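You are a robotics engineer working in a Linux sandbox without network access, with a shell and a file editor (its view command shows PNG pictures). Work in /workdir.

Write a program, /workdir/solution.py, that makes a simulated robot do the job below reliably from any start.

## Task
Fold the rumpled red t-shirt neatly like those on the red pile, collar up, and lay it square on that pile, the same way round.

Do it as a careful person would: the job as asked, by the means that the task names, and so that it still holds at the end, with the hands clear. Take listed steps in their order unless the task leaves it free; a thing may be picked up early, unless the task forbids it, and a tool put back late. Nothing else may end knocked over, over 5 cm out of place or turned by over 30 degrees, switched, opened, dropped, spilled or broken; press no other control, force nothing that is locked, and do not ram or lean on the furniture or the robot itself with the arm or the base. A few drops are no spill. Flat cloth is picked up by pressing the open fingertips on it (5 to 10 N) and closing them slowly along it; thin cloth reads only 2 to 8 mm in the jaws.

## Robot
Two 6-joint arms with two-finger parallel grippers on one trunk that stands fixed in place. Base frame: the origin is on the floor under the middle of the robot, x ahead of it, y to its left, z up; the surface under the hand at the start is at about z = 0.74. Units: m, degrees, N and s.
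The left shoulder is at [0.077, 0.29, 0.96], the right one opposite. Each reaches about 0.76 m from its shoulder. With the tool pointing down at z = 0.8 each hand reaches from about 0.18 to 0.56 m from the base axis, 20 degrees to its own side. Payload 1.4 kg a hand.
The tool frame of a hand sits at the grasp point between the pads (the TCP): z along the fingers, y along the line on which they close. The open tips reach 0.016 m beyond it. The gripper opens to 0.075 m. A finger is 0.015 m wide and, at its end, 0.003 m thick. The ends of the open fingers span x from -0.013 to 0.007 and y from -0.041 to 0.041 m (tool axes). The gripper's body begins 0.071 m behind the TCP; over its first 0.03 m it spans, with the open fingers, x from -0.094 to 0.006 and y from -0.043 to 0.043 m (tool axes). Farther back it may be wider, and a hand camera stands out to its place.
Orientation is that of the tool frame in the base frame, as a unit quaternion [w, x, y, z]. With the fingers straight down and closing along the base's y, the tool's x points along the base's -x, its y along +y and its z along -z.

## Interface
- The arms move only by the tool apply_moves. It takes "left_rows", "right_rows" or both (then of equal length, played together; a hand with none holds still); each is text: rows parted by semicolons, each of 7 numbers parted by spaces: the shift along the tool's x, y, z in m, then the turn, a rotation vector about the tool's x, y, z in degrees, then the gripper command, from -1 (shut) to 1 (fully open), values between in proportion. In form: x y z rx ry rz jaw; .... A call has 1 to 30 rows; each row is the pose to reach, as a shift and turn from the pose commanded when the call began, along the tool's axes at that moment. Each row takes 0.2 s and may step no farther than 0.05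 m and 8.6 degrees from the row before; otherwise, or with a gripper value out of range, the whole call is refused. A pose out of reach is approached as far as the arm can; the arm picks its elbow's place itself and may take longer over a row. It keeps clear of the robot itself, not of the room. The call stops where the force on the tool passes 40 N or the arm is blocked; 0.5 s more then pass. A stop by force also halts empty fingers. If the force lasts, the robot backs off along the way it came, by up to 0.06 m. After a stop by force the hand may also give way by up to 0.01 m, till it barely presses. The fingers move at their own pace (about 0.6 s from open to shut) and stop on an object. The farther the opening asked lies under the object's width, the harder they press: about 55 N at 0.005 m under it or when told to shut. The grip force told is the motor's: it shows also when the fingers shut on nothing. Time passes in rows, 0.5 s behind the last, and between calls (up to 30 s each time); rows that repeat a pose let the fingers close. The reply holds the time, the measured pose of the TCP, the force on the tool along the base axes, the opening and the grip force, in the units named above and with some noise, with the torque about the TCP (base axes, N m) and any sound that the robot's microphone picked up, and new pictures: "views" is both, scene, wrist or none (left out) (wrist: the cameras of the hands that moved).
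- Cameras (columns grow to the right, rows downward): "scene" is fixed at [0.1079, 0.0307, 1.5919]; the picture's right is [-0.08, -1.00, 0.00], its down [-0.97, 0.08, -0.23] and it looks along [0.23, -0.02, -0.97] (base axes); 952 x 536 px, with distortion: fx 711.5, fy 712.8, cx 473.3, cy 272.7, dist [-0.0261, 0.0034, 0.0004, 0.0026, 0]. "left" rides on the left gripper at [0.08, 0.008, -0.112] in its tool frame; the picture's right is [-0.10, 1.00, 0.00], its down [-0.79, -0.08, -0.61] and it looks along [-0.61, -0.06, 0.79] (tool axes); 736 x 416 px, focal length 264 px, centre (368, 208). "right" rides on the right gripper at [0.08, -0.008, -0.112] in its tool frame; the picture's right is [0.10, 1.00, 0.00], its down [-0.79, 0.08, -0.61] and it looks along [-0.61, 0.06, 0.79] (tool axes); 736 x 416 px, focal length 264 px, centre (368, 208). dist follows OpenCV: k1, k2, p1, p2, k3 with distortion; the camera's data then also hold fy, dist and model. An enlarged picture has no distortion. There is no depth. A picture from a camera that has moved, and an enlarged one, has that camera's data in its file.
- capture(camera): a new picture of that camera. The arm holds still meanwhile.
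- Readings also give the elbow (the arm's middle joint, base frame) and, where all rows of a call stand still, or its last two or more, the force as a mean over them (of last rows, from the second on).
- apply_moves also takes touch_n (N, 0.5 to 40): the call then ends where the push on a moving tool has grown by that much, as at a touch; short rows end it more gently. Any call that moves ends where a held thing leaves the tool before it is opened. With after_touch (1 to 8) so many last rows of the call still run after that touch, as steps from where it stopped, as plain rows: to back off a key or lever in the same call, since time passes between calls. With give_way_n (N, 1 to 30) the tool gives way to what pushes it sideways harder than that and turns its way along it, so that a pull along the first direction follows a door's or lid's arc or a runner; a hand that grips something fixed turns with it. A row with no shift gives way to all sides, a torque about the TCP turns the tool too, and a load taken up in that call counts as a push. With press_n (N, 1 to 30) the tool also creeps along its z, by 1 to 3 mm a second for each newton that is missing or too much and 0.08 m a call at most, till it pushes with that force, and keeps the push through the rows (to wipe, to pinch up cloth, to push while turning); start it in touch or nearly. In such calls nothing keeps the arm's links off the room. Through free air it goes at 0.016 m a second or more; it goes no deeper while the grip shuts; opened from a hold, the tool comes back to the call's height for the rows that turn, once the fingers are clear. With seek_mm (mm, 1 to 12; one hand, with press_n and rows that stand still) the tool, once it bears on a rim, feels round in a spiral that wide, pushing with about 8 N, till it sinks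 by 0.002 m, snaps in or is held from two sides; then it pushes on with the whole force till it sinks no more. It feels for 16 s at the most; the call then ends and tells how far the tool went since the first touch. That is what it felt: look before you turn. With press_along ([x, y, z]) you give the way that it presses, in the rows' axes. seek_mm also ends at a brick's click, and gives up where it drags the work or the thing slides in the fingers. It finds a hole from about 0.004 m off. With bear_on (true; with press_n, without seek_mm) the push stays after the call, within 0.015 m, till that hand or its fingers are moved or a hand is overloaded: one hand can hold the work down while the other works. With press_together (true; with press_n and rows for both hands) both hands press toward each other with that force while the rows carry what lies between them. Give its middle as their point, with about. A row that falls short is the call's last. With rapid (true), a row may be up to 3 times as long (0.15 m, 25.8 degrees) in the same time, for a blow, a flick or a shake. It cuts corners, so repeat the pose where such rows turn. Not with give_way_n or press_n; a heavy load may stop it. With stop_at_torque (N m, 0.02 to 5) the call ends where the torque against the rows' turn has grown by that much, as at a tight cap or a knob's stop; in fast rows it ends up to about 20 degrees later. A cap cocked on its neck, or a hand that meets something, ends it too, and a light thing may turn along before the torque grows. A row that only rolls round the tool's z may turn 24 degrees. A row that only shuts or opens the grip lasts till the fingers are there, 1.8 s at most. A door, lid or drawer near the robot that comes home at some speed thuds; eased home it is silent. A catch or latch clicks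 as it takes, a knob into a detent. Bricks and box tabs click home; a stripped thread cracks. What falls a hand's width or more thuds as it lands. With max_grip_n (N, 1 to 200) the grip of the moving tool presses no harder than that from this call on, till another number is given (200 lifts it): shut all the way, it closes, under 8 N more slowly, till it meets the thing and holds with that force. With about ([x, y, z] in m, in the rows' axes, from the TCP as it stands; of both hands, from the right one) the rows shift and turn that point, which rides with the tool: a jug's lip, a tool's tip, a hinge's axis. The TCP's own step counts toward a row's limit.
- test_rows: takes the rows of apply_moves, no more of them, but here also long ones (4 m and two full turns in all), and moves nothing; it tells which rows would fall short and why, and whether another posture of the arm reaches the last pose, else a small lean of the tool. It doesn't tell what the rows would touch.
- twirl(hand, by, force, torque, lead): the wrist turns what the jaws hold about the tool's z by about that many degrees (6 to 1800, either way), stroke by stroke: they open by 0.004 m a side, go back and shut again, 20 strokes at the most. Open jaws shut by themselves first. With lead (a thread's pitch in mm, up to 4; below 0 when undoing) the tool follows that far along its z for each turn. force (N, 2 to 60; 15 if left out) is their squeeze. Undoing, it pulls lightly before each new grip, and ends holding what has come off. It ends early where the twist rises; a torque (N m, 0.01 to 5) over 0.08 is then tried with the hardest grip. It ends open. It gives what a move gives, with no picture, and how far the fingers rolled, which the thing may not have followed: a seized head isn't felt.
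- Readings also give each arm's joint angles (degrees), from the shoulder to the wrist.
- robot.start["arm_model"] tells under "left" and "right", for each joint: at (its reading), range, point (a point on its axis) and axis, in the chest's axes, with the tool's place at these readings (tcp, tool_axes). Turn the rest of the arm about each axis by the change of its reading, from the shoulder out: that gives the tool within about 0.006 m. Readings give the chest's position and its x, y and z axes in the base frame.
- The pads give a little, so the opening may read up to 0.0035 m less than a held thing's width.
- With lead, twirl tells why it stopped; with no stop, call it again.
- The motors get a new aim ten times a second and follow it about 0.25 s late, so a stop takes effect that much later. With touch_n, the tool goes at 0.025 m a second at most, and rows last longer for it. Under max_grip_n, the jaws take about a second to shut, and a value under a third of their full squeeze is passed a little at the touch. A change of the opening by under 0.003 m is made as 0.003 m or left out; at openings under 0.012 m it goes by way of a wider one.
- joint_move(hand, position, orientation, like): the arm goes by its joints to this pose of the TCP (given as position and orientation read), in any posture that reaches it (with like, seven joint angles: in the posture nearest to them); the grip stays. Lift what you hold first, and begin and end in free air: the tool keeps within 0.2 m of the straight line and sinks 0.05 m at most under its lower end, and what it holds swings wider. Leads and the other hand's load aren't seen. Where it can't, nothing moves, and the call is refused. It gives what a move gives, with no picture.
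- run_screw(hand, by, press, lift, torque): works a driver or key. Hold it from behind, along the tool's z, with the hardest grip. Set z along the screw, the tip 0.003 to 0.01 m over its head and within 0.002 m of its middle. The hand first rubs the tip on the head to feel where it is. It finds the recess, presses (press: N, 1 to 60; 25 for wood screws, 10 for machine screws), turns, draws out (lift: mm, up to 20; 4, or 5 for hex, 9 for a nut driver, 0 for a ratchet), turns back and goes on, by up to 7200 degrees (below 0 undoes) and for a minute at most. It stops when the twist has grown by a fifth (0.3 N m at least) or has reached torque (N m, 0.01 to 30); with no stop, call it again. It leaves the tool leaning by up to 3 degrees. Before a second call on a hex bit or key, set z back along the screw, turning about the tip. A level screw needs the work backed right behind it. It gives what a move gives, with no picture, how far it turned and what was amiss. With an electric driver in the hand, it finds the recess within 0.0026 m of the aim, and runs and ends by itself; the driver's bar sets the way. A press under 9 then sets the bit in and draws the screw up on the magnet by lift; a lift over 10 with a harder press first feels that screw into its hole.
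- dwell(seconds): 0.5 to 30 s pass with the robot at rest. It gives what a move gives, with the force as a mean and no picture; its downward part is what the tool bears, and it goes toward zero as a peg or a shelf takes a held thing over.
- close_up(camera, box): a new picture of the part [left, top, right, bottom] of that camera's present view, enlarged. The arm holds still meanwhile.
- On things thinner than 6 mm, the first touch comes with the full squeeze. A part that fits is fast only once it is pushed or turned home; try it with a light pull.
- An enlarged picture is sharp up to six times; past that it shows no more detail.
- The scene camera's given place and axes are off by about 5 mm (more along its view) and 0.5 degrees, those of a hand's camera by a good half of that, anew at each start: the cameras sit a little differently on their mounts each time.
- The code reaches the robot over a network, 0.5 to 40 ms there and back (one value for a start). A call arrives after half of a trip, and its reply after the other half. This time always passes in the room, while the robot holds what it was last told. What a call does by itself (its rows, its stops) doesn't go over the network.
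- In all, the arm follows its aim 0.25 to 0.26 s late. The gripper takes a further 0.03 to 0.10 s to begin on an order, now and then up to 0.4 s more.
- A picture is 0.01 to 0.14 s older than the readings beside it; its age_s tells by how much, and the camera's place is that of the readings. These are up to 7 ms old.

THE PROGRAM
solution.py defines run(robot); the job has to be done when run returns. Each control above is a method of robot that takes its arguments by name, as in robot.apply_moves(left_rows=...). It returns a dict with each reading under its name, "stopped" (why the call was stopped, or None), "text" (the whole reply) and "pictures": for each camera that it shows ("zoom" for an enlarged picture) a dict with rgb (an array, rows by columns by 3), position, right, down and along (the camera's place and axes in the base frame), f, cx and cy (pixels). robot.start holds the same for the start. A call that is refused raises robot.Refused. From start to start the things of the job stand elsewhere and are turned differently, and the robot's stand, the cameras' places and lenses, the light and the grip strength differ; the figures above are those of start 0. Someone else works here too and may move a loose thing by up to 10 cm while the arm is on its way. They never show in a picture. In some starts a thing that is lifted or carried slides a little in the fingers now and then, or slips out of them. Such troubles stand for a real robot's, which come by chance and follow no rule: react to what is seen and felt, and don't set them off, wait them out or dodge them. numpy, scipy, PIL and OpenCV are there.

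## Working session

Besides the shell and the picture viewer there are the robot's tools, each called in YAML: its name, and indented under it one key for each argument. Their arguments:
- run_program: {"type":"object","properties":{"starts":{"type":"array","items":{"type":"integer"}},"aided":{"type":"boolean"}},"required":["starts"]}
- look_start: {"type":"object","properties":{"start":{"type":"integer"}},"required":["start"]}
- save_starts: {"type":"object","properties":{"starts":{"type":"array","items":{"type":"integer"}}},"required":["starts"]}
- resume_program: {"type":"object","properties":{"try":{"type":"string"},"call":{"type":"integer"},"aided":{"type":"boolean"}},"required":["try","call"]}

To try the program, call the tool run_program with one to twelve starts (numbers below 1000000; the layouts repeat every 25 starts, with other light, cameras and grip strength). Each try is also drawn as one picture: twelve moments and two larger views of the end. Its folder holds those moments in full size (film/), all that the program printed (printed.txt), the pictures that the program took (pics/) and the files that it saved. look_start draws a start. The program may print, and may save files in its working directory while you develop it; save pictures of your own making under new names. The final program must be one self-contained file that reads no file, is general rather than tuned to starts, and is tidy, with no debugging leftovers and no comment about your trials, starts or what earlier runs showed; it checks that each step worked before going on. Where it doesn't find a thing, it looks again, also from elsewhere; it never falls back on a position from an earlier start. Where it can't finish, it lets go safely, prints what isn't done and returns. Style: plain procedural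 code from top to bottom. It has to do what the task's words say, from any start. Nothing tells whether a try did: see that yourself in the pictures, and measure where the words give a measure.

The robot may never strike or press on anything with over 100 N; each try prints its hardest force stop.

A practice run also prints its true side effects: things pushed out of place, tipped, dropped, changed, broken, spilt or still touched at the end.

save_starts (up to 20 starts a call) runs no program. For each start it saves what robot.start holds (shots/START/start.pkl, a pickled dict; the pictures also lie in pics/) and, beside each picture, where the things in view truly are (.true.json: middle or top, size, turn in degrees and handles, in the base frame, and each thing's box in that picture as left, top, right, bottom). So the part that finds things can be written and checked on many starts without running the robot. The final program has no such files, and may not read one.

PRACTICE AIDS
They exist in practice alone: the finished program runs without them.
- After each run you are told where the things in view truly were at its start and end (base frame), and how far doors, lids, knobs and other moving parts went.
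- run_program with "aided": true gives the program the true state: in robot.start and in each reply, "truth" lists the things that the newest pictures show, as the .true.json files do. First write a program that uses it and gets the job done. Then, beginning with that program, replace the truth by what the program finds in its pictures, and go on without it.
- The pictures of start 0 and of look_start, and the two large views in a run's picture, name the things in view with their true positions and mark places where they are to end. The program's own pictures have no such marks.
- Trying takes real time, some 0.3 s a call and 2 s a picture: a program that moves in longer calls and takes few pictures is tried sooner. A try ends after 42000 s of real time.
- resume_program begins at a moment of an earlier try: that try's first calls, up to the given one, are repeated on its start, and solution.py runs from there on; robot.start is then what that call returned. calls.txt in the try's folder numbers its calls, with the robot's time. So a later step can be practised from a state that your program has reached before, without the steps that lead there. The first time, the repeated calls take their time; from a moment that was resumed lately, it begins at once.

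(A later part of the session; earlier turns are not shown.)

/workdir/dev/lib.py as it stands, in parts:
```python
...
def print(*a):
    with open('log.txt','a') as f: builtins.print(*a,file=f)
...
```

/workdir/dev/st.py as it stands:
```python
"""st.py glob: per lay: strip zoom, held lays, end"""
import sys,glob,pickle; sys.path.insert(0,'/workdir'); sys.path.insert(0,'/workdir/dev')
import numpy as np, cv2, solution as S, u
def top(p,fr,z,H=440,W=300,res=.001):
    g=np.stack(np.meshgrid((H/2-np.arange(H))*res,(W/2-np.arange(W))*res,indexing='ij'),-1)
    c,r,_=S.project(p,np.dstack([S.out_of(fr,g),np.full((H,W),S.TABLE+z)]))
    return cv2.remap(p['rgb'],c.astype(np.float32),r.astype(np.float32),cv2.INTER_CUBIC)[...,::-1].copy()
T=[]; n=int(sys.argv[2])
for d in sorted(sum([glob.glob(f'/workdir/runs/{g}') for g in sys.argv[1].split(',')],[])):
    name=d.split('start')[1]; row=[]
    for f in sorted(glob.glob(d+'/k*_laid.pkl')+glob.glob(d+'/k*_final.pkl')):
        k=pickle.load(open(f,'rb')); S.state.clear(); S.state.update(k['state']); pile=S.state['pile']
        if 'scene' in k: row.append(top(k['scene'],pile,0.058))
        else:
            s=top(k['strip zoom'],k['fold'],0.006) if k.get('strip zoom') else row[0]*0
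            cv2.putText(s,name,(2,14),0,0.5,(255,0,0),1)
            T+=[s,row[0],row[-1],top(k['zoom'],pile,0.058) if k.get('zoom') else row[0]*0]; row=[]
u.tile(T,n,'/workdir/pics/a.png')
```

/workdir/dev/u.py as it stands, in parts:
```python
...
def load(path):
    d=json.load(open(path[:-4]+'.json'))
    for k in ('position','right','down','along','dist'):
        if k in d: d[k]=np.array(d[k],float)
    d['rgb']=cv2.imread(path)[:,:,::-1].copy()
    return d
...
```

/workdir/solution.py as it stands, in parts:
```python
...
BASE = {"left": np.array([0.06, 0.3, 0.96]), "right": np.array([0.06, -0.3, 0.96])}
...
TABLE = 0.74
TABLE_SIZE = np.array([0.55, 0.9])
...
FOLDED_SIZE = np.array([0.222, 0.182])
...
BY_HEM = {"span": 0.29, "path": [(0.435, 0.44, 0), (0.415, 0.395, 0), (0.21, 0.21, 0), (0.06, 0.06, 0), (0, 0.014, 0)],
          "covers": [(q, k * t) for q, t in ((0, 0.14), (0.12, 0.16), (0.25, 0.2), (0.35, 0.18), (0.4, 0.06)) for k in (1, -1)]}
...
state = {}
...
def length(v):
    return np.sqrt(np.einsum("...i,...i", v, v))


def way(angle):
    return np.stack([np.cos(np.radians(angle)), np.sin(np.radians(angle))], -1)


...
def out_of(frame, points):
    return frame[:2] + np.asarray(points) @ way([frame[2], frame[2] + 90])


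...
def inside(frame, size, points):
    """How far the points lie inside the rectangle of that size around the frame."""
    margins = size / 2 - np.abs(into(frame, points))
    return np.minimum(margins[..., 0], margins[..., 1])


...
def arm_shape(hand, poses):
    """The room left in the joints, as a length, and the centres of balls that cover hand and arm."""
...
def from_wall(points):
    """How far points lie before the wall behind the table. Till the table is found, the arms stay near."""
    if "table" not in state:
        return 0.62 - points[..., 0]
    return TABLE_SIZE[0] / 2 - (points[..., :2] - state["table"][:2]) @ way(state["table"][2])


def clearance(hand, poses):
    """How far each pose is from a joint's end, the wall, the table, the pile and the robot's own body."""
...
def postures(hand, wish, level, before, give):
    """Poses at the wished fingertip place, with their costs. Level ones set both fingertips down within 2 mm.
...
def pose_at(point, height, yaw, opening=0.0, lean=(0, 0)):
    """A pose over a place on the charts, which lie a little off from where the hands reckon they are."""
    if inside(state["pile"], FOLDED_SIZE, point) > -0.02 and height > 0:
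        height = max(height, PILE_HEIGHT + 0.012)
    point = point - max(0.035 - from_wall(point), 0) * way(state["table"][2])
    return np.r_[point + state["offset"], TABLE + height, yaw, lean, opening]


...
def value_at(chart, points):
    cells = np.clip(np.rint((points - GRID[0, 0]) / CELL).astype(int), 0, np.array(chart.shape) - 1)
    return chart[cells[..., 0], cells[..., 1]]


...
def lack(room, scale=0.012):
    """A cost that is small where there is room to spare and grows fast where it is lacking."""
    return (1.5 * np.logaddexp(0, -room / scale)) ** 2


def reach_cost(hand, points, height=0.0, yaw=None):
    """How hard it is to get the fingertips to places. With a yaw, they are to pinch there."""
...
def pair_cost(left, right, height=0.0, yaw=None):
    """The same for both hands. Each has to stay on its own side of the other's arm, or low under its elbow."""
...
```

View /workdir/pics/a.png

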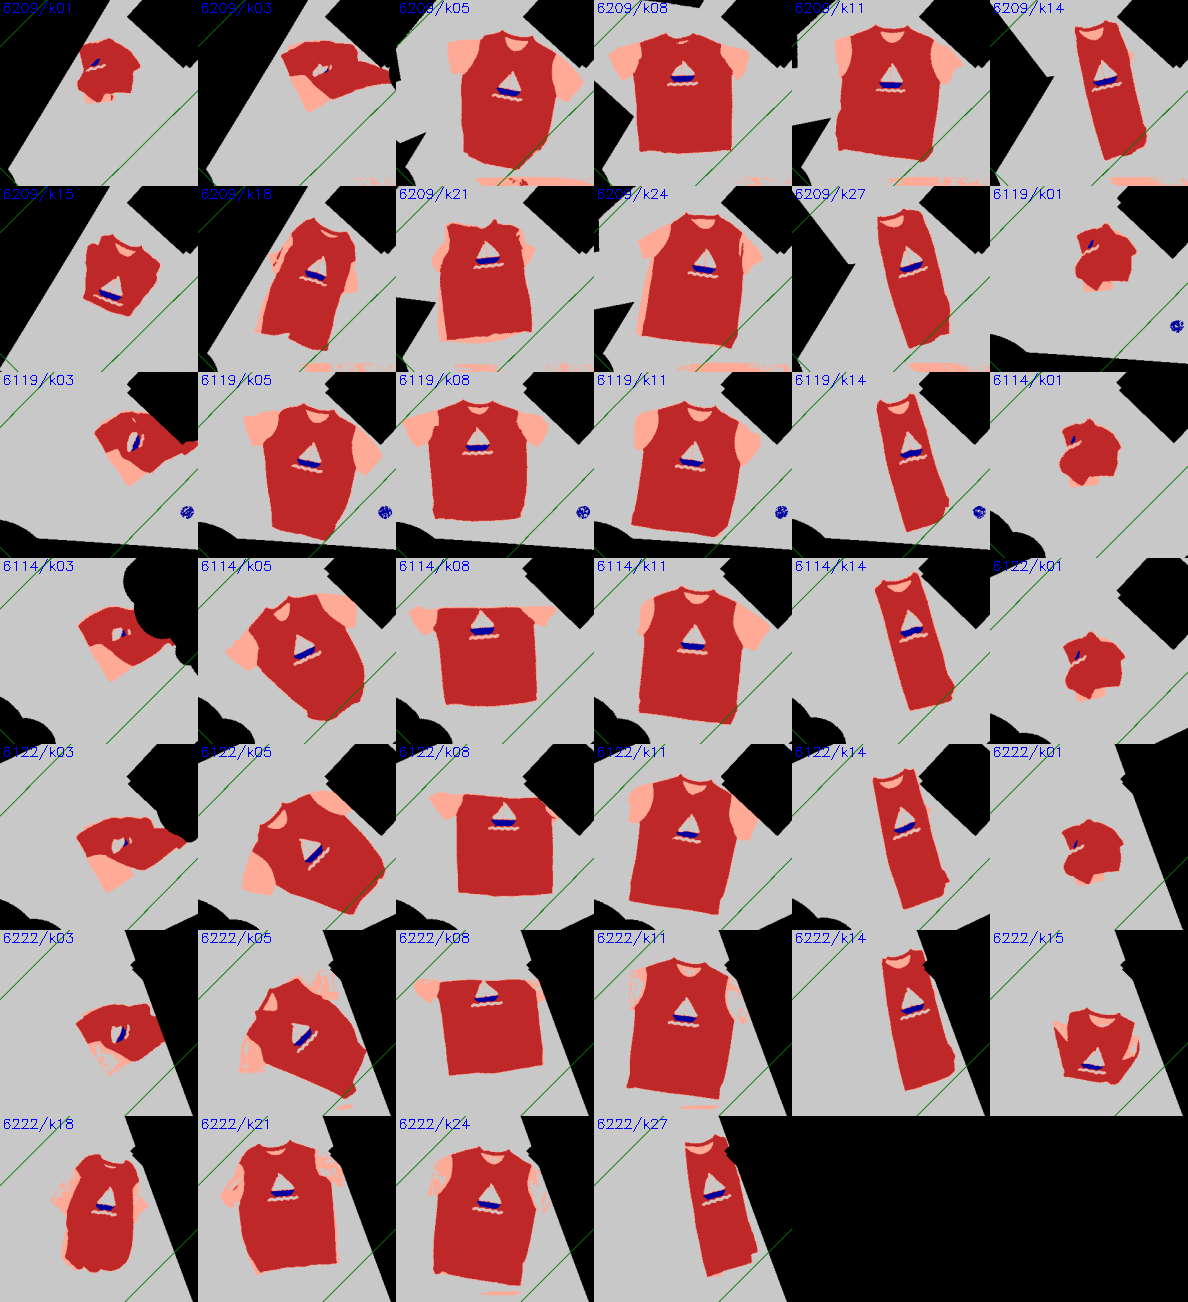

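```bash
cd /workdir; cat dev/pick.py; cat dev/dry.py; for r in 6209 6119 6114 6122; do echo == $r; grep -E "plan|HEM|SIDES|line\?|stance" runs/063_start$r/log.txt | dev/f 200 | head -16; done
```

```text
import glob,pickle,sys,numpy as np,os,time
sys.path.insert(0,'/workdir'); import solution as S
verbose='-v' in sys.argv
S.dbg=(lambda *a: print('     ',*a)) if verbose else (lambda *a: None)
S.keep=lambda *a,**k: None; S.V=lambda n:0
class Stop(Exception): pass
def stop(*a,**k): raise Stop
S.grasp=stop; S.travel=stop; S.park=lambda *a: None; S.zoom=stop
names={'HEM':S.smooth_by_hem}
for pat in [a for a in sys.argv[1:] if a!='-v']:
  last=None
  for f in sorted(glob.glob('/workdir/runs/'+pat+'_look.pkl')):
    k=pickle.load(open(f,'rb'))
    if os.path.dirname(f)!=last: steps=[]; last=os.path.dirname(f); print(); print(last.split('/')[-1],end=': ')
    if k['mask'] is None or k['state']['right'][6]==0 and 'k03' in f: continue
    old=S.state.get('shaken'); S.state.clear(); S.state['shaken']=old; S.state.update(k['state']); S.state['steps']=steps
    S.state.setdefault('bias',{h:np.zeros(3) for h in S.HANDS})
    shirt=S.describe(k['chart'],k['mask']); t=time.time()
    taken=None
    for step in (S.lay_on_pile,S.fold_sides,S.smooth_by_hem,S.spread_by_cuffs,S.double_back,S.open_heap,S.shake_out,S.draw_near):
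        try:
            if step(shirt): taken=step; break
        except Stop: taken=step; break
    steps.append(taken)
    print(os.path.basename(f)[1:3],taken and taken.__name__[:6],f'{time.time()-t:.0f}s',end=' | ',flush=True)
"dry.py run/k..: kinematics only: the step for that look, and after a side fold the carry"
import os,sys,pickle,glob,numpy as np; sys.path.insert(0,'/workdir'); import solution as S
from solution import *
V='-v' in sys.argv
S.dbg=lambda *a: print('  ',*a) if a[0] in ('plan','insets','HEM','CUFFS') or V and a[0]=='stance' else 0
S.keep=lambda *a,**k:0
def play(paths,rapid=False):
    c={h[0]:round(float(clearance(h,p).min()),3) for h,p in paths.items()}; L,R=(arm_shape(h,paths.get(h,state[h]))[1] for h in HANDS); g=(length(L[:,:,None]-R[:,None])-RADII-RADII[:,None]).min()
    if V or min(c.values())<0.003 or g<0.005: print('    ',c,'gap',round(g,3),*[f"{h[0]} {p[-1][:3]} {p[-1][3:6].round()}" for h,p in paths.items()])
    if g<0.005:
        L,R=(arm_shape(h,paths.get(h,state[h]))[1] for h in HANDS); D=length(L[:,:,None]-R[:,None])-RADII-RADII[:,None]; i=np.unravel_index(D.argmin(),D.shape)
        print('       row',i[0],'of',len(D),'balls',int(i[1]),int(i[2]),*[f"{h[0]} {p[i[0]][:3]} {p[i[0]][3:6].round()}" for h,p in paths.items()],L[min(i[0],len(L)-1),i[1]],R[min(i[0],len(R)-1),i[2]])
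    for h,p in paths.items(): state[h]=p[-1]
    return True
S.play=play; S.measured=lambda h: state[h]; S.holds=lambda h: state[h][6]==0; S.tauten=lambda most: most-0.015
def aim(chart,points,goals):
    hovers={h:pose_at(points[h],.06,g[3],g[6]) for h,g in goals.items()}
    a=points['left']-points['right']
    for h in HANDS: hovers[h][:2]+=SIDE[h]*max(.11-length(a)/2,0)*unit(a)
    return S.travel(stance(hovers)[0])
def gather(goals,m,n): S.move(raised(goals,.05)); S.move(goals); S.move(raised(goals,.025,0)); return True
S.aim=aim; S.gather=gather; S.take_picture=lambda c:0; S.chart_of=lambda *a:0; S.front_marks=lambda *a:None
hl=S.hang_and_lay
def hang(lay,end,side):
    hl(lay,end,side); state['lay']=lay,end,side
S.hang_and_lay=hang
for pat in [a for a in sys.argv[1:] if a!='-v']:
  for f in sorted(glob.glob('/workdir/runs/'+pat+'_look.pkl')):
    k=pickle.load(open(f,'rb')); state.clear(); state.update(k['state']); state.update(steps=[smooth_by_hem],last=0); print(f[14:])
    state['bias']={h:np.zeros(3) for h in HANDS}
    chart,mask=k['chart'],k['mask']
    if 'TURN' in os.environ:
        dx,dy,da=eval(os.environ['TURN']); c=np.array([.255,.32]); src=into(np.r_[c+[dx,dy],da],GRID)+c; chart,mask=value_at(chart,src),value_at(mask,src)
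    shirt=describe(chart,mask)
    if fold_sides(shirt):
        lay,end,side=state['lay']; c=out_of(end,[side*.0725,0]); h=min((end[2]+90,end[2]-90),key=lambda a:abs(wrap(a-state['pile'][2])))
        fold=np.r_[c,h]; print('   fold',fold,'overhang',-inside(state['table'],TABLE_SIZE,out_of(fold,[-.208,-.083])).round(3))
        points,goals=across_strip(fold,.166)
        if goals: print('   ',{h:g[3:6].round() for h,g in goals.items()}); carry_to_pile(dict(shirt,neck=c,frame=fold),points,goals,np.r_[berth()[:2]+state['offset'],state['pile'][2]]); let_go()
    else: smooth_by_hem(shirt)
== 6209
[4|3.4] stance {'right': ([68 13 32])} [(32 32) (1 1)]
[100|17.3] stance {'left': ([13 . .])} [(5 5) (0 0)]
[178|25.2] plan [.424 .12 22.019] -> [.39 .36 -75] side 1 cost 6.3
[275|43.7] line? 1 [.208 .148 .135 .121 .111] [.162 .086 -.221 .042]
[275|43.7] line? -1 [.175 .159 .159 .147 .111] [.156 -.066 -.222 -.022]
[275|43.7] plan [.505 .22 -15.327] -> [.54 .32 .] side -1 cost 5.9
[275|43.7] stance {'left': ([-9 10 -2]) 'right': ([-9 10 -2])} [(2 0) (3 1) (9 5) (11 6)]
[425|71.1] HEM {'left': ([.251 .443]) 'right': ([.254 .169])} .4014999520331968
[425|71.1] plan [.253 .306 .619] -> [.24 .3 -7.5] side 1 cost 10.0
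[425|71.1] stance {'left': ([2 -10 -.]) 'right': ([167 -19 5])} [(9 2) (7 1) (15 7) (14 6)]
[604|105.4] line? 1 [.169 .145 .138 .144 .136] [.155 .093 -.206 .074]
[604|105.4] line? -1 [.206 .176 .177 .175 .176] [.165 -.059 -.209 -.08]
[604|105.4] plan [.413 .214 -93.932] -> [.45 .16 -75] side -1 cost 28.7
[604|105.4] SIDES [.444 .281 -7.201] {'left': ([.6  .201]) 'right': ([.227 .227])} 3.6834755192549853 28.682908230870325
[605|105.4] stance {'left': ([-7 20 -3]) 'right': ([-37 -20 15])} [(5 3) (6 4) (69 64) (69 63)]
[771|134.8] line? 1 [.065 .074 .075 .075 .072] [-.044 .082 -.227 -.001]
== 6119
[4|3.2] stance {'right': ([71 10 28])} [(21 21) (1 1)]
[81|14.3] stance {'left': ([16 . .])} [(2 2) (0 0)]
[173|22.6] plan [.436 .091 26.978] -> [.39 .36 -75] side 1 cost 7.7
[285|38.6] line? 1 [.231 .148 .135 .118 .109] [.161 .075 -.208 .029]
[285|38.6] line? -1 [.148 .142 .135 .119 .101] [.146 -.077 -.214 -.023]
[285|38.6] plan [.503 .232 -15.006] -> [.54 .34 .] side -1 cost 3.1
[285|38.6] stance {'left': ([-9 20 -3]) 'right': ([-9 15 -2])} [(3 1) (4 1) (19 14) (21 15)]
[428|64.0] HEM {'left': ([.265 .469]) 'right': ([.266 .203])} .003679696043708937
[428|64.0] plan [.266 .336 .15] -> [.225 .32 -7.5] side 1 cost 8.4
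[428|64.0] stance {'left': ([2 . .]) 'right': ([137 -29 28])} [(23 6) (21 7) (26 8) (24 9)]
[601|93.0] line? 1 [.173 .15 .146 .143 .144] [.159 .087 -.214 .076]
[601|93.0] line? -1 [.207 .169 .17 .168 .154] [.163 -.065 -.201 -.064]
[601|93.0] plan [.394 .224 -102.038] -> [.45 .16 -75] side -1 cost 21.0
[601|93.0] SIDES [.426 .283 -11.937] {'left': ([.572 .186]) 'right': ([.216 .262])} 7.005521835026035 20.968506862881746
[602|93.0] stance {'left': ([-12 24 -5]) 'right': ([123 -22 34])} [(21 19) (10 7) (186 86) (80 73)]
[771|120.9] stance {'left': ([-75 8 -29]) 'right': ([97 -3 40])} [(24 4) (39 18) (13 4) (27 18)]
== 6114
[5|3.4] stance {'right': ([73 10 33])} [(32 32) (1 1)]
[77|14.2] stance {'left': ([18 . .])} [(5 5) (0 0)]
[151|21.9] plan [.404 .143 27.135] -> [.315 .32 -37.5] side 1 cost 6.1
[260|37.4] line? 1 [.226 .146 .129 .108 .1] [.164 .08 -.206 .025]
[260|37.4] line? -1 [.155 .145 .141 .125 .097] [.149 -.072 -.199 -.014]
[260|37.4] plan [.482 .295 20.051] -> [.54 .32 .] side -1 cost 2.0
[260|37.4] stance {'left': ([12 . .]) 'right': ([27 36 18])} [(4 2) (68 66) (11 8) (74 71)]
[400|62.8] HEM {'left': ([.265 .429]) 'right': ([.273 .155])} .03567453987346884
[400|62.8] plan [.269 .292 1.677] -> [.225 .3 -7.5] side 1 cost 7.4
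[400|62.8] stance {'left': ([4 -5 -.]) 'right': ([169 -5 1])} [(12 2) (8 1) (16 6) (13 4)]
[560|90.2] line? 1 [.166 .157 .16 .161 .157] [.158 .077 -.211 .079]
[560|90.2] line? -1 [.181 .162 .161 .16 .164] [.157 -.075 -.219 -.084]
[560|90.2] plan [.396 .202 -93.457] -> [.465 .14 -75] side -1 cost 21.5
[560|90.2] SIDES [.434 .279 -4.8] {'left': ([.584 .191]) 'right': ([.209 .214])} 3.780858499124795 21.49997819808292
[560|90.2] stance {'left': ([-5 20 -2]) 'right': ([-35 -16 11])} [(5 3) (15 12) (60 55) (74 67)]
[713|116.8] stance {'left': ([-74 8 -29]) 'right': ([93 -. 40])} [(43 17) (51 24) (23 17) (31 24)]
== 6122
[5|3.4] stance {'right': ([79 4 20])} [(5 5) (0 0)]
[109|17.9] stance {'left': ([24 . .])} [(2 2) (0 0)]
[178|25.0] plan [.33 .119 28.664] -> [.24 .26 -15] side 1 cost 13.5
[287|39.7] line? 1 [.245 .162 .144 .128 .118] [.173 .064 -.189 .027]
[287|39.7] line? -1 [.133 .136 .124 .108 .088] [.145 -.088 -.197 -.02]
[287|39.7] plan [.398 .295 43.785] -> [.525 .3 .] side -1 cost 23.4
[287|39.7] stance {'left': ([26 -4 -2]) 'right': ([41 30 26])} [(3 2) (62 60) (49 46) (204 104)]
[508|67.7] HEM {'left': ([.256 .387]) 'right': ([.254 .107])} .05082296901011616
[508|67.7] plan [.255 .247 -.316] -> [.21 .34 -7.5] side 1 cost 21.3
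[508|67.7] stance {'left': ([1 -10 -.]) 'right': ([1 -10 -.])} [(6 0) (9 1) (17 9) (19 10)]
[693|95.8] line? 1 [.161 .146 .139 .138 .139] [.15 .091 -.228 .075]
[693|95.8] line? -1 [.175 .172 .172 .171 .162] [.157 -.061 -.217 -.068]
[694|95.8] plan [.384 .237 -100.983] -> [.435 .16 -75] side -1 cost 15.7
[694|95.8] SIDES [.427 .294 -12.115] {'left': ([.568 .201]) 'right': ([.2  .273])} 9.96579170959508 15.737489497532827
[694|95.8] stance {'left': ([-12 20 -4]) 'right': ([-41 -17 19])} [(6 5) (31 28) (78 73) (195 95)]
[886|126.7] stance {'left': ([-75 9 -34]) 'right': ([92 1 30])} [(26 7) (38 18) (12 7) (22 18)]
```

```bash
cd /workdir; cat > /tmp/terms.py <<'E'
import sys,pickle,numpy as np; sys.path.insert(0,'/workdir'); import solution as S
from solution import *
k=pickle.load(open('/workdir/runs/'+sys.argv[1]+'_look.pkl','rb')); state.update(k['state'])
print('pile',state['pile'],'table',state['table'],'offset',state['offset'])
lay=BY_HEM; side=1
frames=np.array([(x,y,a) for x,y,a in eval(sys.argv[2])],float)
ahead, aside = side * way(frames[:, 2]), way(frames[:, 2] + 90)
T={}
for n,(toward, height, _) in zip(('top','mid','end'),(lay["path"][0], max(lay["path"][1:]), lay["path"][-1])):
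    middle = frames[:, :2] + toward * ahead; span=lay['span']
    T[n]=pair_cost(middle + span / 2 * aside, middle - span / 2 * aside, height)
    if n=='top': T['rtop']=length(middle-span/2*aside-BASE['right'][:2])*100; T['wall']=from_wall(middle+span/2*aside)*100
places = [frames[:, :2] + toward * ahead + left * aside for toward, left in lay["covers"]]
middle = np.mean(places, 0); pile=state['pile']
T['pile']=sum(np.minimum(lack(-np.maximum(*inside(pile, FOLDED_SIZE, np.array([p, (p + middle) / 2]))) - 0.015),60) for p in places)
T['wallc']=sum(lack(from_wall(p)-.01) for p in places)
T['edge']=sum(.3*lack(inside(state['table'],TABLE_SIZE,p)) for p in places)
T['view']=sum(.03*lack(value_at(state['in view'],p),.03) for p in places)
lines = [((0.37, k * 0.08), (0, k * 0.085))[::side] + (0,) for k in (1, -1)]
grips=lines[1]
left, right = (frames[:, :2] + toward * ahead + left * aside for toward, left in grips[:2])
T['grip']=1.5*pair_cost(left,right,0,frames[:,2]); T['gl']=1.5*reach_cost('left',left,0,frames[:,2]); T['gr']=1.5*reach_cost('right',right,0,frames[:,2])
T['r']=length(right-BASE['right'][:2])*100; T['in']=inside(state['table'],TABLE_SIZE,right)*100
print('frame'.ljust(22),*[n.rjust(6) for n in T])
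for i,f in enumerate(frames): print(str(f).ljust(22),*[f'{v[i]:6.1f}' for v in T.values()])
E
C="[(.24,.3,-7.5),(.24,.28,0),(.24,.26,0),(.24,.24,0),(.225,.28,0),(.225,.26,0),(.21,.28,0),(.21,.26,0),(.21,.26,7.5),(.21,.24,7.5),(.225,.24,7.5),(.24,.24,7.5),(.24,.22,7.5),(.24,.22,15),(.24,.2,15),(.21,.22,15)]"
python3 /tmp/terms.py 063_start6209/k08 "$C"; python3 /tmp/terms.py 063_start6122/k08 "$C"
```

```text
pile [ 0.658  0.031 47.778] table [ 0.496  0.283 44.707] offset [-0.006 -0.003]
frame                     top   rtop   wall    mid    end   pile  wallc   edge   view   grip     gl     gr      r     in
[ 0.24  0.3  -7.5 ]       0.4   71.4    6.4    0.0    0.1    2.2    0.0    0.6    1.5    5.1    0.2    0.3   54.3    3.8
[0.24 0.28 0.  ]         14.8   75.3    4.8    1.5    0.0    3.1    0.0    0.8    1.8    4.8    0.1    0.2   52.7    3.1
[0.24 0.26 0.  ]          7.0   74.2    6.2    0.3    0.0    9.6    0.0    2.6    1.2    6.3    0.5    1.3   50.8    1.7
[0.24 0.24 0.  ]          2.7   73.1    7.6    0.1    0.0   21.9    0.0    6.3    0.8   13.1    2.6    6.0   48.9    0.3
[0.225 0.28  0.   ]       6.5   74.1    5.9    0.3    0.1    0.9    0.0    2.0    1.5    5.5    0.0    1.0   52.2    2.0
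[0.225 0.26  0.   ]       2.4   73.0    7.3    0.1    0.1    3.9    0.0    5.2    1.0    9.0    0.1    4.4   50.3    0.6
[0.21 0.28 0.  ]          2.2   72.9    7.0    0.1    1.2    0.2    0.0    4.3    1.3    8.4    0.0    3.9   51.7    0.9
[0.21 0.26 0.  ]          0.6   71.7    8.4    0.0    1.2    1.2    0.0    8.9    0.9   16.4    0.0   11.9   49.8   -0.5
[0.21 0.26 7.5 ]         25.8   76.4    6.1    4.0    4.7    0.1    0.0    4.3    1.5   10.1    0.0    5.6   50.2    0.4
[0.21 0.24 7.5 ]         13.7   75.2    7.5    1.1    4.8    0.8    0.0    9.0    1.0   21.3    0.0   16.8   48.3   -1.0
[0.225 0.24  7.5  ]      25.6   76.4    6.4    3.8    1.0    2.9    0.0    5.3    1.2   11.9    0.0    7.4   48.9    0.0
[0.24 0.24 7.5 ]         42.0   77.6    5.3    9.8    0.1    7.6    0.0    2.7    1.4    7.1    0.1    2.6   49.4    1.1
[0.24 0.22 7.5 ]         26.3   76.5    6.7    3.9    0.1   18.3    0.0    6.4    0.9   14.7    0.4    9.8   47.6   -0.3
[ 0.24  0.22 15.  ]     100.7   80.6    5.2   41.8    1.7    3.4    0.0    2.5    1.5    8.7    0.0    4.2   48.2    0.6
[ 0.24  0.2  15.  ]      73.7   79.4    6.6   25.1    2.0   10.4    0.0    6.0    1.0   15.5    0.0   14.0   46.4   -0.8
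[ 0.21  0.22 15.  ]      52.0   78.2    7.3   13.9   22.2    0.2    0.0    8.5    1.0   26.9    0.0   22.5   47.0   -1.5
pile [ 0.581  0.027 47.018] table [ 0.416  0.281 45.539] offset [-0.005 -0.006]
frame                     top   rtop   wall    mid    end   pile  wallc   edge   view   grip     gl     gr      r     in
[ 0.24  0.3  -7.5 ]       1.2   71.4    0.8    0.2    0.1   56.8    0.1    0.0    0.0   26.2   21.5    0.3   54.3    9.7
[0.24 0.28 0.  ]         19.3   75.3   -0.9    2.5    0.0   61.6    0.1    0.0    0.0    6.1    1.6    0.0   52.7    9.0
[0.24 0.26 0.  ]          8.0   74.2    0.6    0.5    0.0   66.0    0.0    0.0    0.0   11.7    7.2    0.0   50.8    7.6
[0.24 0.24 0.  ]          2.9   73.1    2.0    0.1    0.0   75.6    0.0    0.0    0.0   25.7   21.2    0.0   48.9    6.1
[0.225 0.28  0.   ]       8.1   74.1    0.2    0.6    0.1   42.9    0.0    0.0    0.0    9.4    4.8    0.1   52.2    7.9
[0.225 0.26  0.   ]       2.6   73.0    1.6    0.1    0.1   62.2    0.0    0.0    0.0   20.6   15.9    0.1   50.3    6.5
[0.21 0.28 0.  ]          2.7   72.9    1.2    0.1    1.2   26.9    0.0    0.0    0.0    9.1    3.7    0.9   51.7    6.9
[0.21 0.26 0.  ]          0.6   71.7    2.7    0.0    1.2   47.5    0.0    0.0    0.0   17.8   12.4    0.9   49.8    5.5
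[0.21 0.26 7.5 ]         27.2   76.4    0.3    4.2    4.7   22.8    0.0    0.0    0.0    5.4    0.7    0.2   50.2    6.3
[0.21 0.24 7.5 ]         13.9   75.2    1.7    1.1    4.8   42.6    0.0    0.0    0.0    8.1    3.4    0.2   48.3    4.9
[0.225 0.24  7.5  ]      26.5   76.4    0.7    3.9    1.0   56.5    0.0    0.0    0.0    5.9    1.3    0.0   48.9    5.9
[0.24 0.24 7.5 ]         44.9   77.6   -0.4   10.3    0.1   46.1    0.0    0.0    0.0    4.8    0.3    0.0   49.4    7.0
[0.24 0.22 7.5 ]         26.9   76.5    1.0    4.0    0.1   83.7    0.0    0.0    0.0    6.8    2.3    0.0   47.6    5.5
[ 0.24  0.22 15.  ]     104.2   80.6   -0.6   42.3    1.7   18.2    0.0    0.0    0.0    4.5    0.0    0.0   48.2    6.5
[ 0.24  0.2  15.  ]      74.4   79.4    0.8   25.1    2.0   42.2    0.0    0.0    0.0    1.6    0.1    0.0   46.4    5.0
[ 0.21  0.22 15.  ]      52.3   78.2    1.5   13.9   22.2   23.5    0.0    0.0    0.0    4.6    0.3    0.1   47.0    4.3
```

```bash
cd /workdir; cat > /tmp/tab.py <<'E'
import sys,pickle,numpy as np; sys.path.insert(0,'/workdir'); import solution as S
from solution import *
k=pickle.load(open('/workdir/runs/063_start6209/k11_look.pkl','rb')); state.update(k['state']); state['offset']=np.zeros(2)
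for yaw in (-7.5,0):
  print('yaw',yaw)
  for x in (.2,.215,.23,.245,.26):
    row=[]
    for y in (.17,.185,.2,.215,.23,.245,.26):
        p,c=postures('right',pose_at(np.array([x,y]),0,yaw,.038),True,None,20)
        p=p[0]; row.append(f"{p[3]-yaw:4.0f}/{p[4:6]@way(p[3]):3.0f}/{p[4:6]@way(p[3]+90):2.0f} c{c[0]:4.1f}")
    print(x,' | '.join(row))
print()
for y in (.185,.2,.215,.23):
  for sk in (0,-15):
    ps=np.array([np.r_[.23,y,TABLE,sk-7.5,out_of([0,0,sk-7.5],[a,3]),.038] for a in range(-30,11,5)])
    print(y,sk,'slack',arm_shape('right',ps)[0]*1000,'clear',clearance('right',ps)*1000)
E
python3 /tmp/tab.py
```

```text
yaw -7.5
0.2  -15/-20/-0 c 0.9 |  -15/-20/-0 c 0.9 |  -15/-15/-0 c 2.0 |  -30/-20/-0 c 2.6 |  -30/-20/-0 c 2.6 |  -29/-20/ 3 c 4.1 |  -29/-35/ 4 c 8.2
0.215  -15/-15/-0 c 0.7 |  -15/-15/-0 c 0.7 |  -15/-15/ 3 c 2.3 |  -30/-15/-0 c 2.4 |  -30/-25/ 0 c 2.8 |  -29/-25/ 3 c 4.3 |  -29/-35/ 4 c18.1
0.23  -15/-15/-0 c 0.7 |  -15/-15/ 3 c 2.3 |  -30/-10/-0 c 2.3 |  -30/-15/-0 c 2.4 |  -29/-20/ 3 c 4.1 |  -29/-35/ 4 c12.9 |  -29/-35/ 4 c31.1
0.245  -15/-10/-0 c 0.6 |  -15/-10/ 3 c 2.2 |  -30/-10/-0 c 2.3 |  -30/-10/ 3 c 3.8 |  -29/-30/ 3 c 8.7 |  -45/-35/-0 c21.7 |  -45/-30/ 0 c25.1
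0.26  -15/ -5/-0 c 0.6 |  -15/ -5/ 3 c 2.1 |  -30/-25/ 0 c 3.3 |  -29/-25/ 3 c 4.7 |  -45/-35/-0 c11.7 |  -45/-35/-0 c15.5 |  -45/-35/-0 c19.1
yaw 0
0.2  -15/-20/-0 c 0.9 |  -14/-20/ 3 c 2.4 |  -30/-20/-0 c 2.6 |  -30/-20/-0 c 2.6 |  -29/-20/ 3 c 4.1 |  -45/-30/-0 c 6.4 |  -45/-30/-0 c 9.2
0.215  -15/-15/-0 c 0.7 |  -15/-15/ 3 c 2.4 |  -30/-15/-0 c 2.4 |  -30/-15/ 3 c 3.9 |  -45/-15/-0 c 5.3 |  -45/-20/-0 c 5.4 |  -45/-30/-0 c 5.8
0.23  -15/-15/ 3 c 2.3 |  -30/-15/-0 c 2.4 |  -30/-15/ 3 c 3.9 |  -45/-10/-0 c 5.1 |  -45/-15/-0 c 5.2 |  -45/-30/-0 c 5.8 |  -44/-30/ 3 c 7.3
0.245  -15/-10/ 3 c 2.2 |  -30/-10/-0 c 2.3 |  -30/-10/ 3 c 3.8 |  -45/-10/-0 c 5.1 |  -45/-25/-0 c 5.6 |  -44/-25/ 3 c 7.1 |  -44/-35/ 4 c11.0
0.26  -15/ -5/ 3 c 2.1 |  -30/ -5/ 3 c 3.8 |  -45/-10/-0 c 5.1 |  -45/-20/-0 c 5.4 |  -44/-20/ 3 c 6.9 |  -44/-30/ 3 c 9.9 |  -44/-35/ 4 c24.0

0.185 0 slack [-29.785 -20.341 -12.498  -2.982   4.879  12.151  18.799  24.785  30.069] clear [-29.785 -20.341 -12.498  -2.982   4.879   4.281  -2.182  -9.657 -18.087]
0.185 -15 slack [13.083 17.996 22.128 25.474 28.021 29.757 30.669 30.745 29.972] clear [ 13.083  17.996  22.128  21.072  11.953   4.312  -2.182  -9.657 -18.087]
0.2 0 slack [-41.873 -32.694 -24.018 -15.868 -12.498  -1.254   5.145  10.893  15.952] clear [-41.873 -32.694 -24.018 -15.868 -12.498  -1.254  -2.182  -9.657 -18.087]
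0.2 -15 slack [ 1.236  5.814  9.622 12.654 14.902 16.353 16.997 16.823 15.818] clear [  1.236   5.814   9.622  12.654  11.953   4.312  -2.182  -9.657 -18.087]
0.215 0 slack [-54.094 -45.171 -36.753 -28.859 -21.512 -14.742 -12.498  -3.059   1.786] clear [-54.094 -45.171 -36.753 -28.859 -21.512 -14.742 -12.498  -9.657 -18.087]
0.215 -15 slack [-12.498 -12.498  -3.013  -0.279   1.684   2.864   3.253   2.841   1.618] clear [-12.498 -12.498  -3.013  -0.279   1.684   2.864  -2.182  -9.657 -18.087]
0.23 0 slack [-66.441 -57.766 -49.596 -41.947 -34.842 -28.307 -22.371 -17.067 -12.498] clear [-66.441 -57.766 -49.596 -41.947 -34.842 -28.307 -22.371 -17.067 -18.087]
0.23 -15 slack [-22.917 -18.969 -15.768 -13.318 -12.498 -12.498 -12.498 -12.498 -12.625] clear [-22.917 -18.969 -15.768 -13.318 -12.498 -12.498 -12.498 -12.498 -18.087]
```

```bash
cd /workdir; python3 dev/st.py '063_start61*,063_start62*' 8
```

```text
(no output)
```

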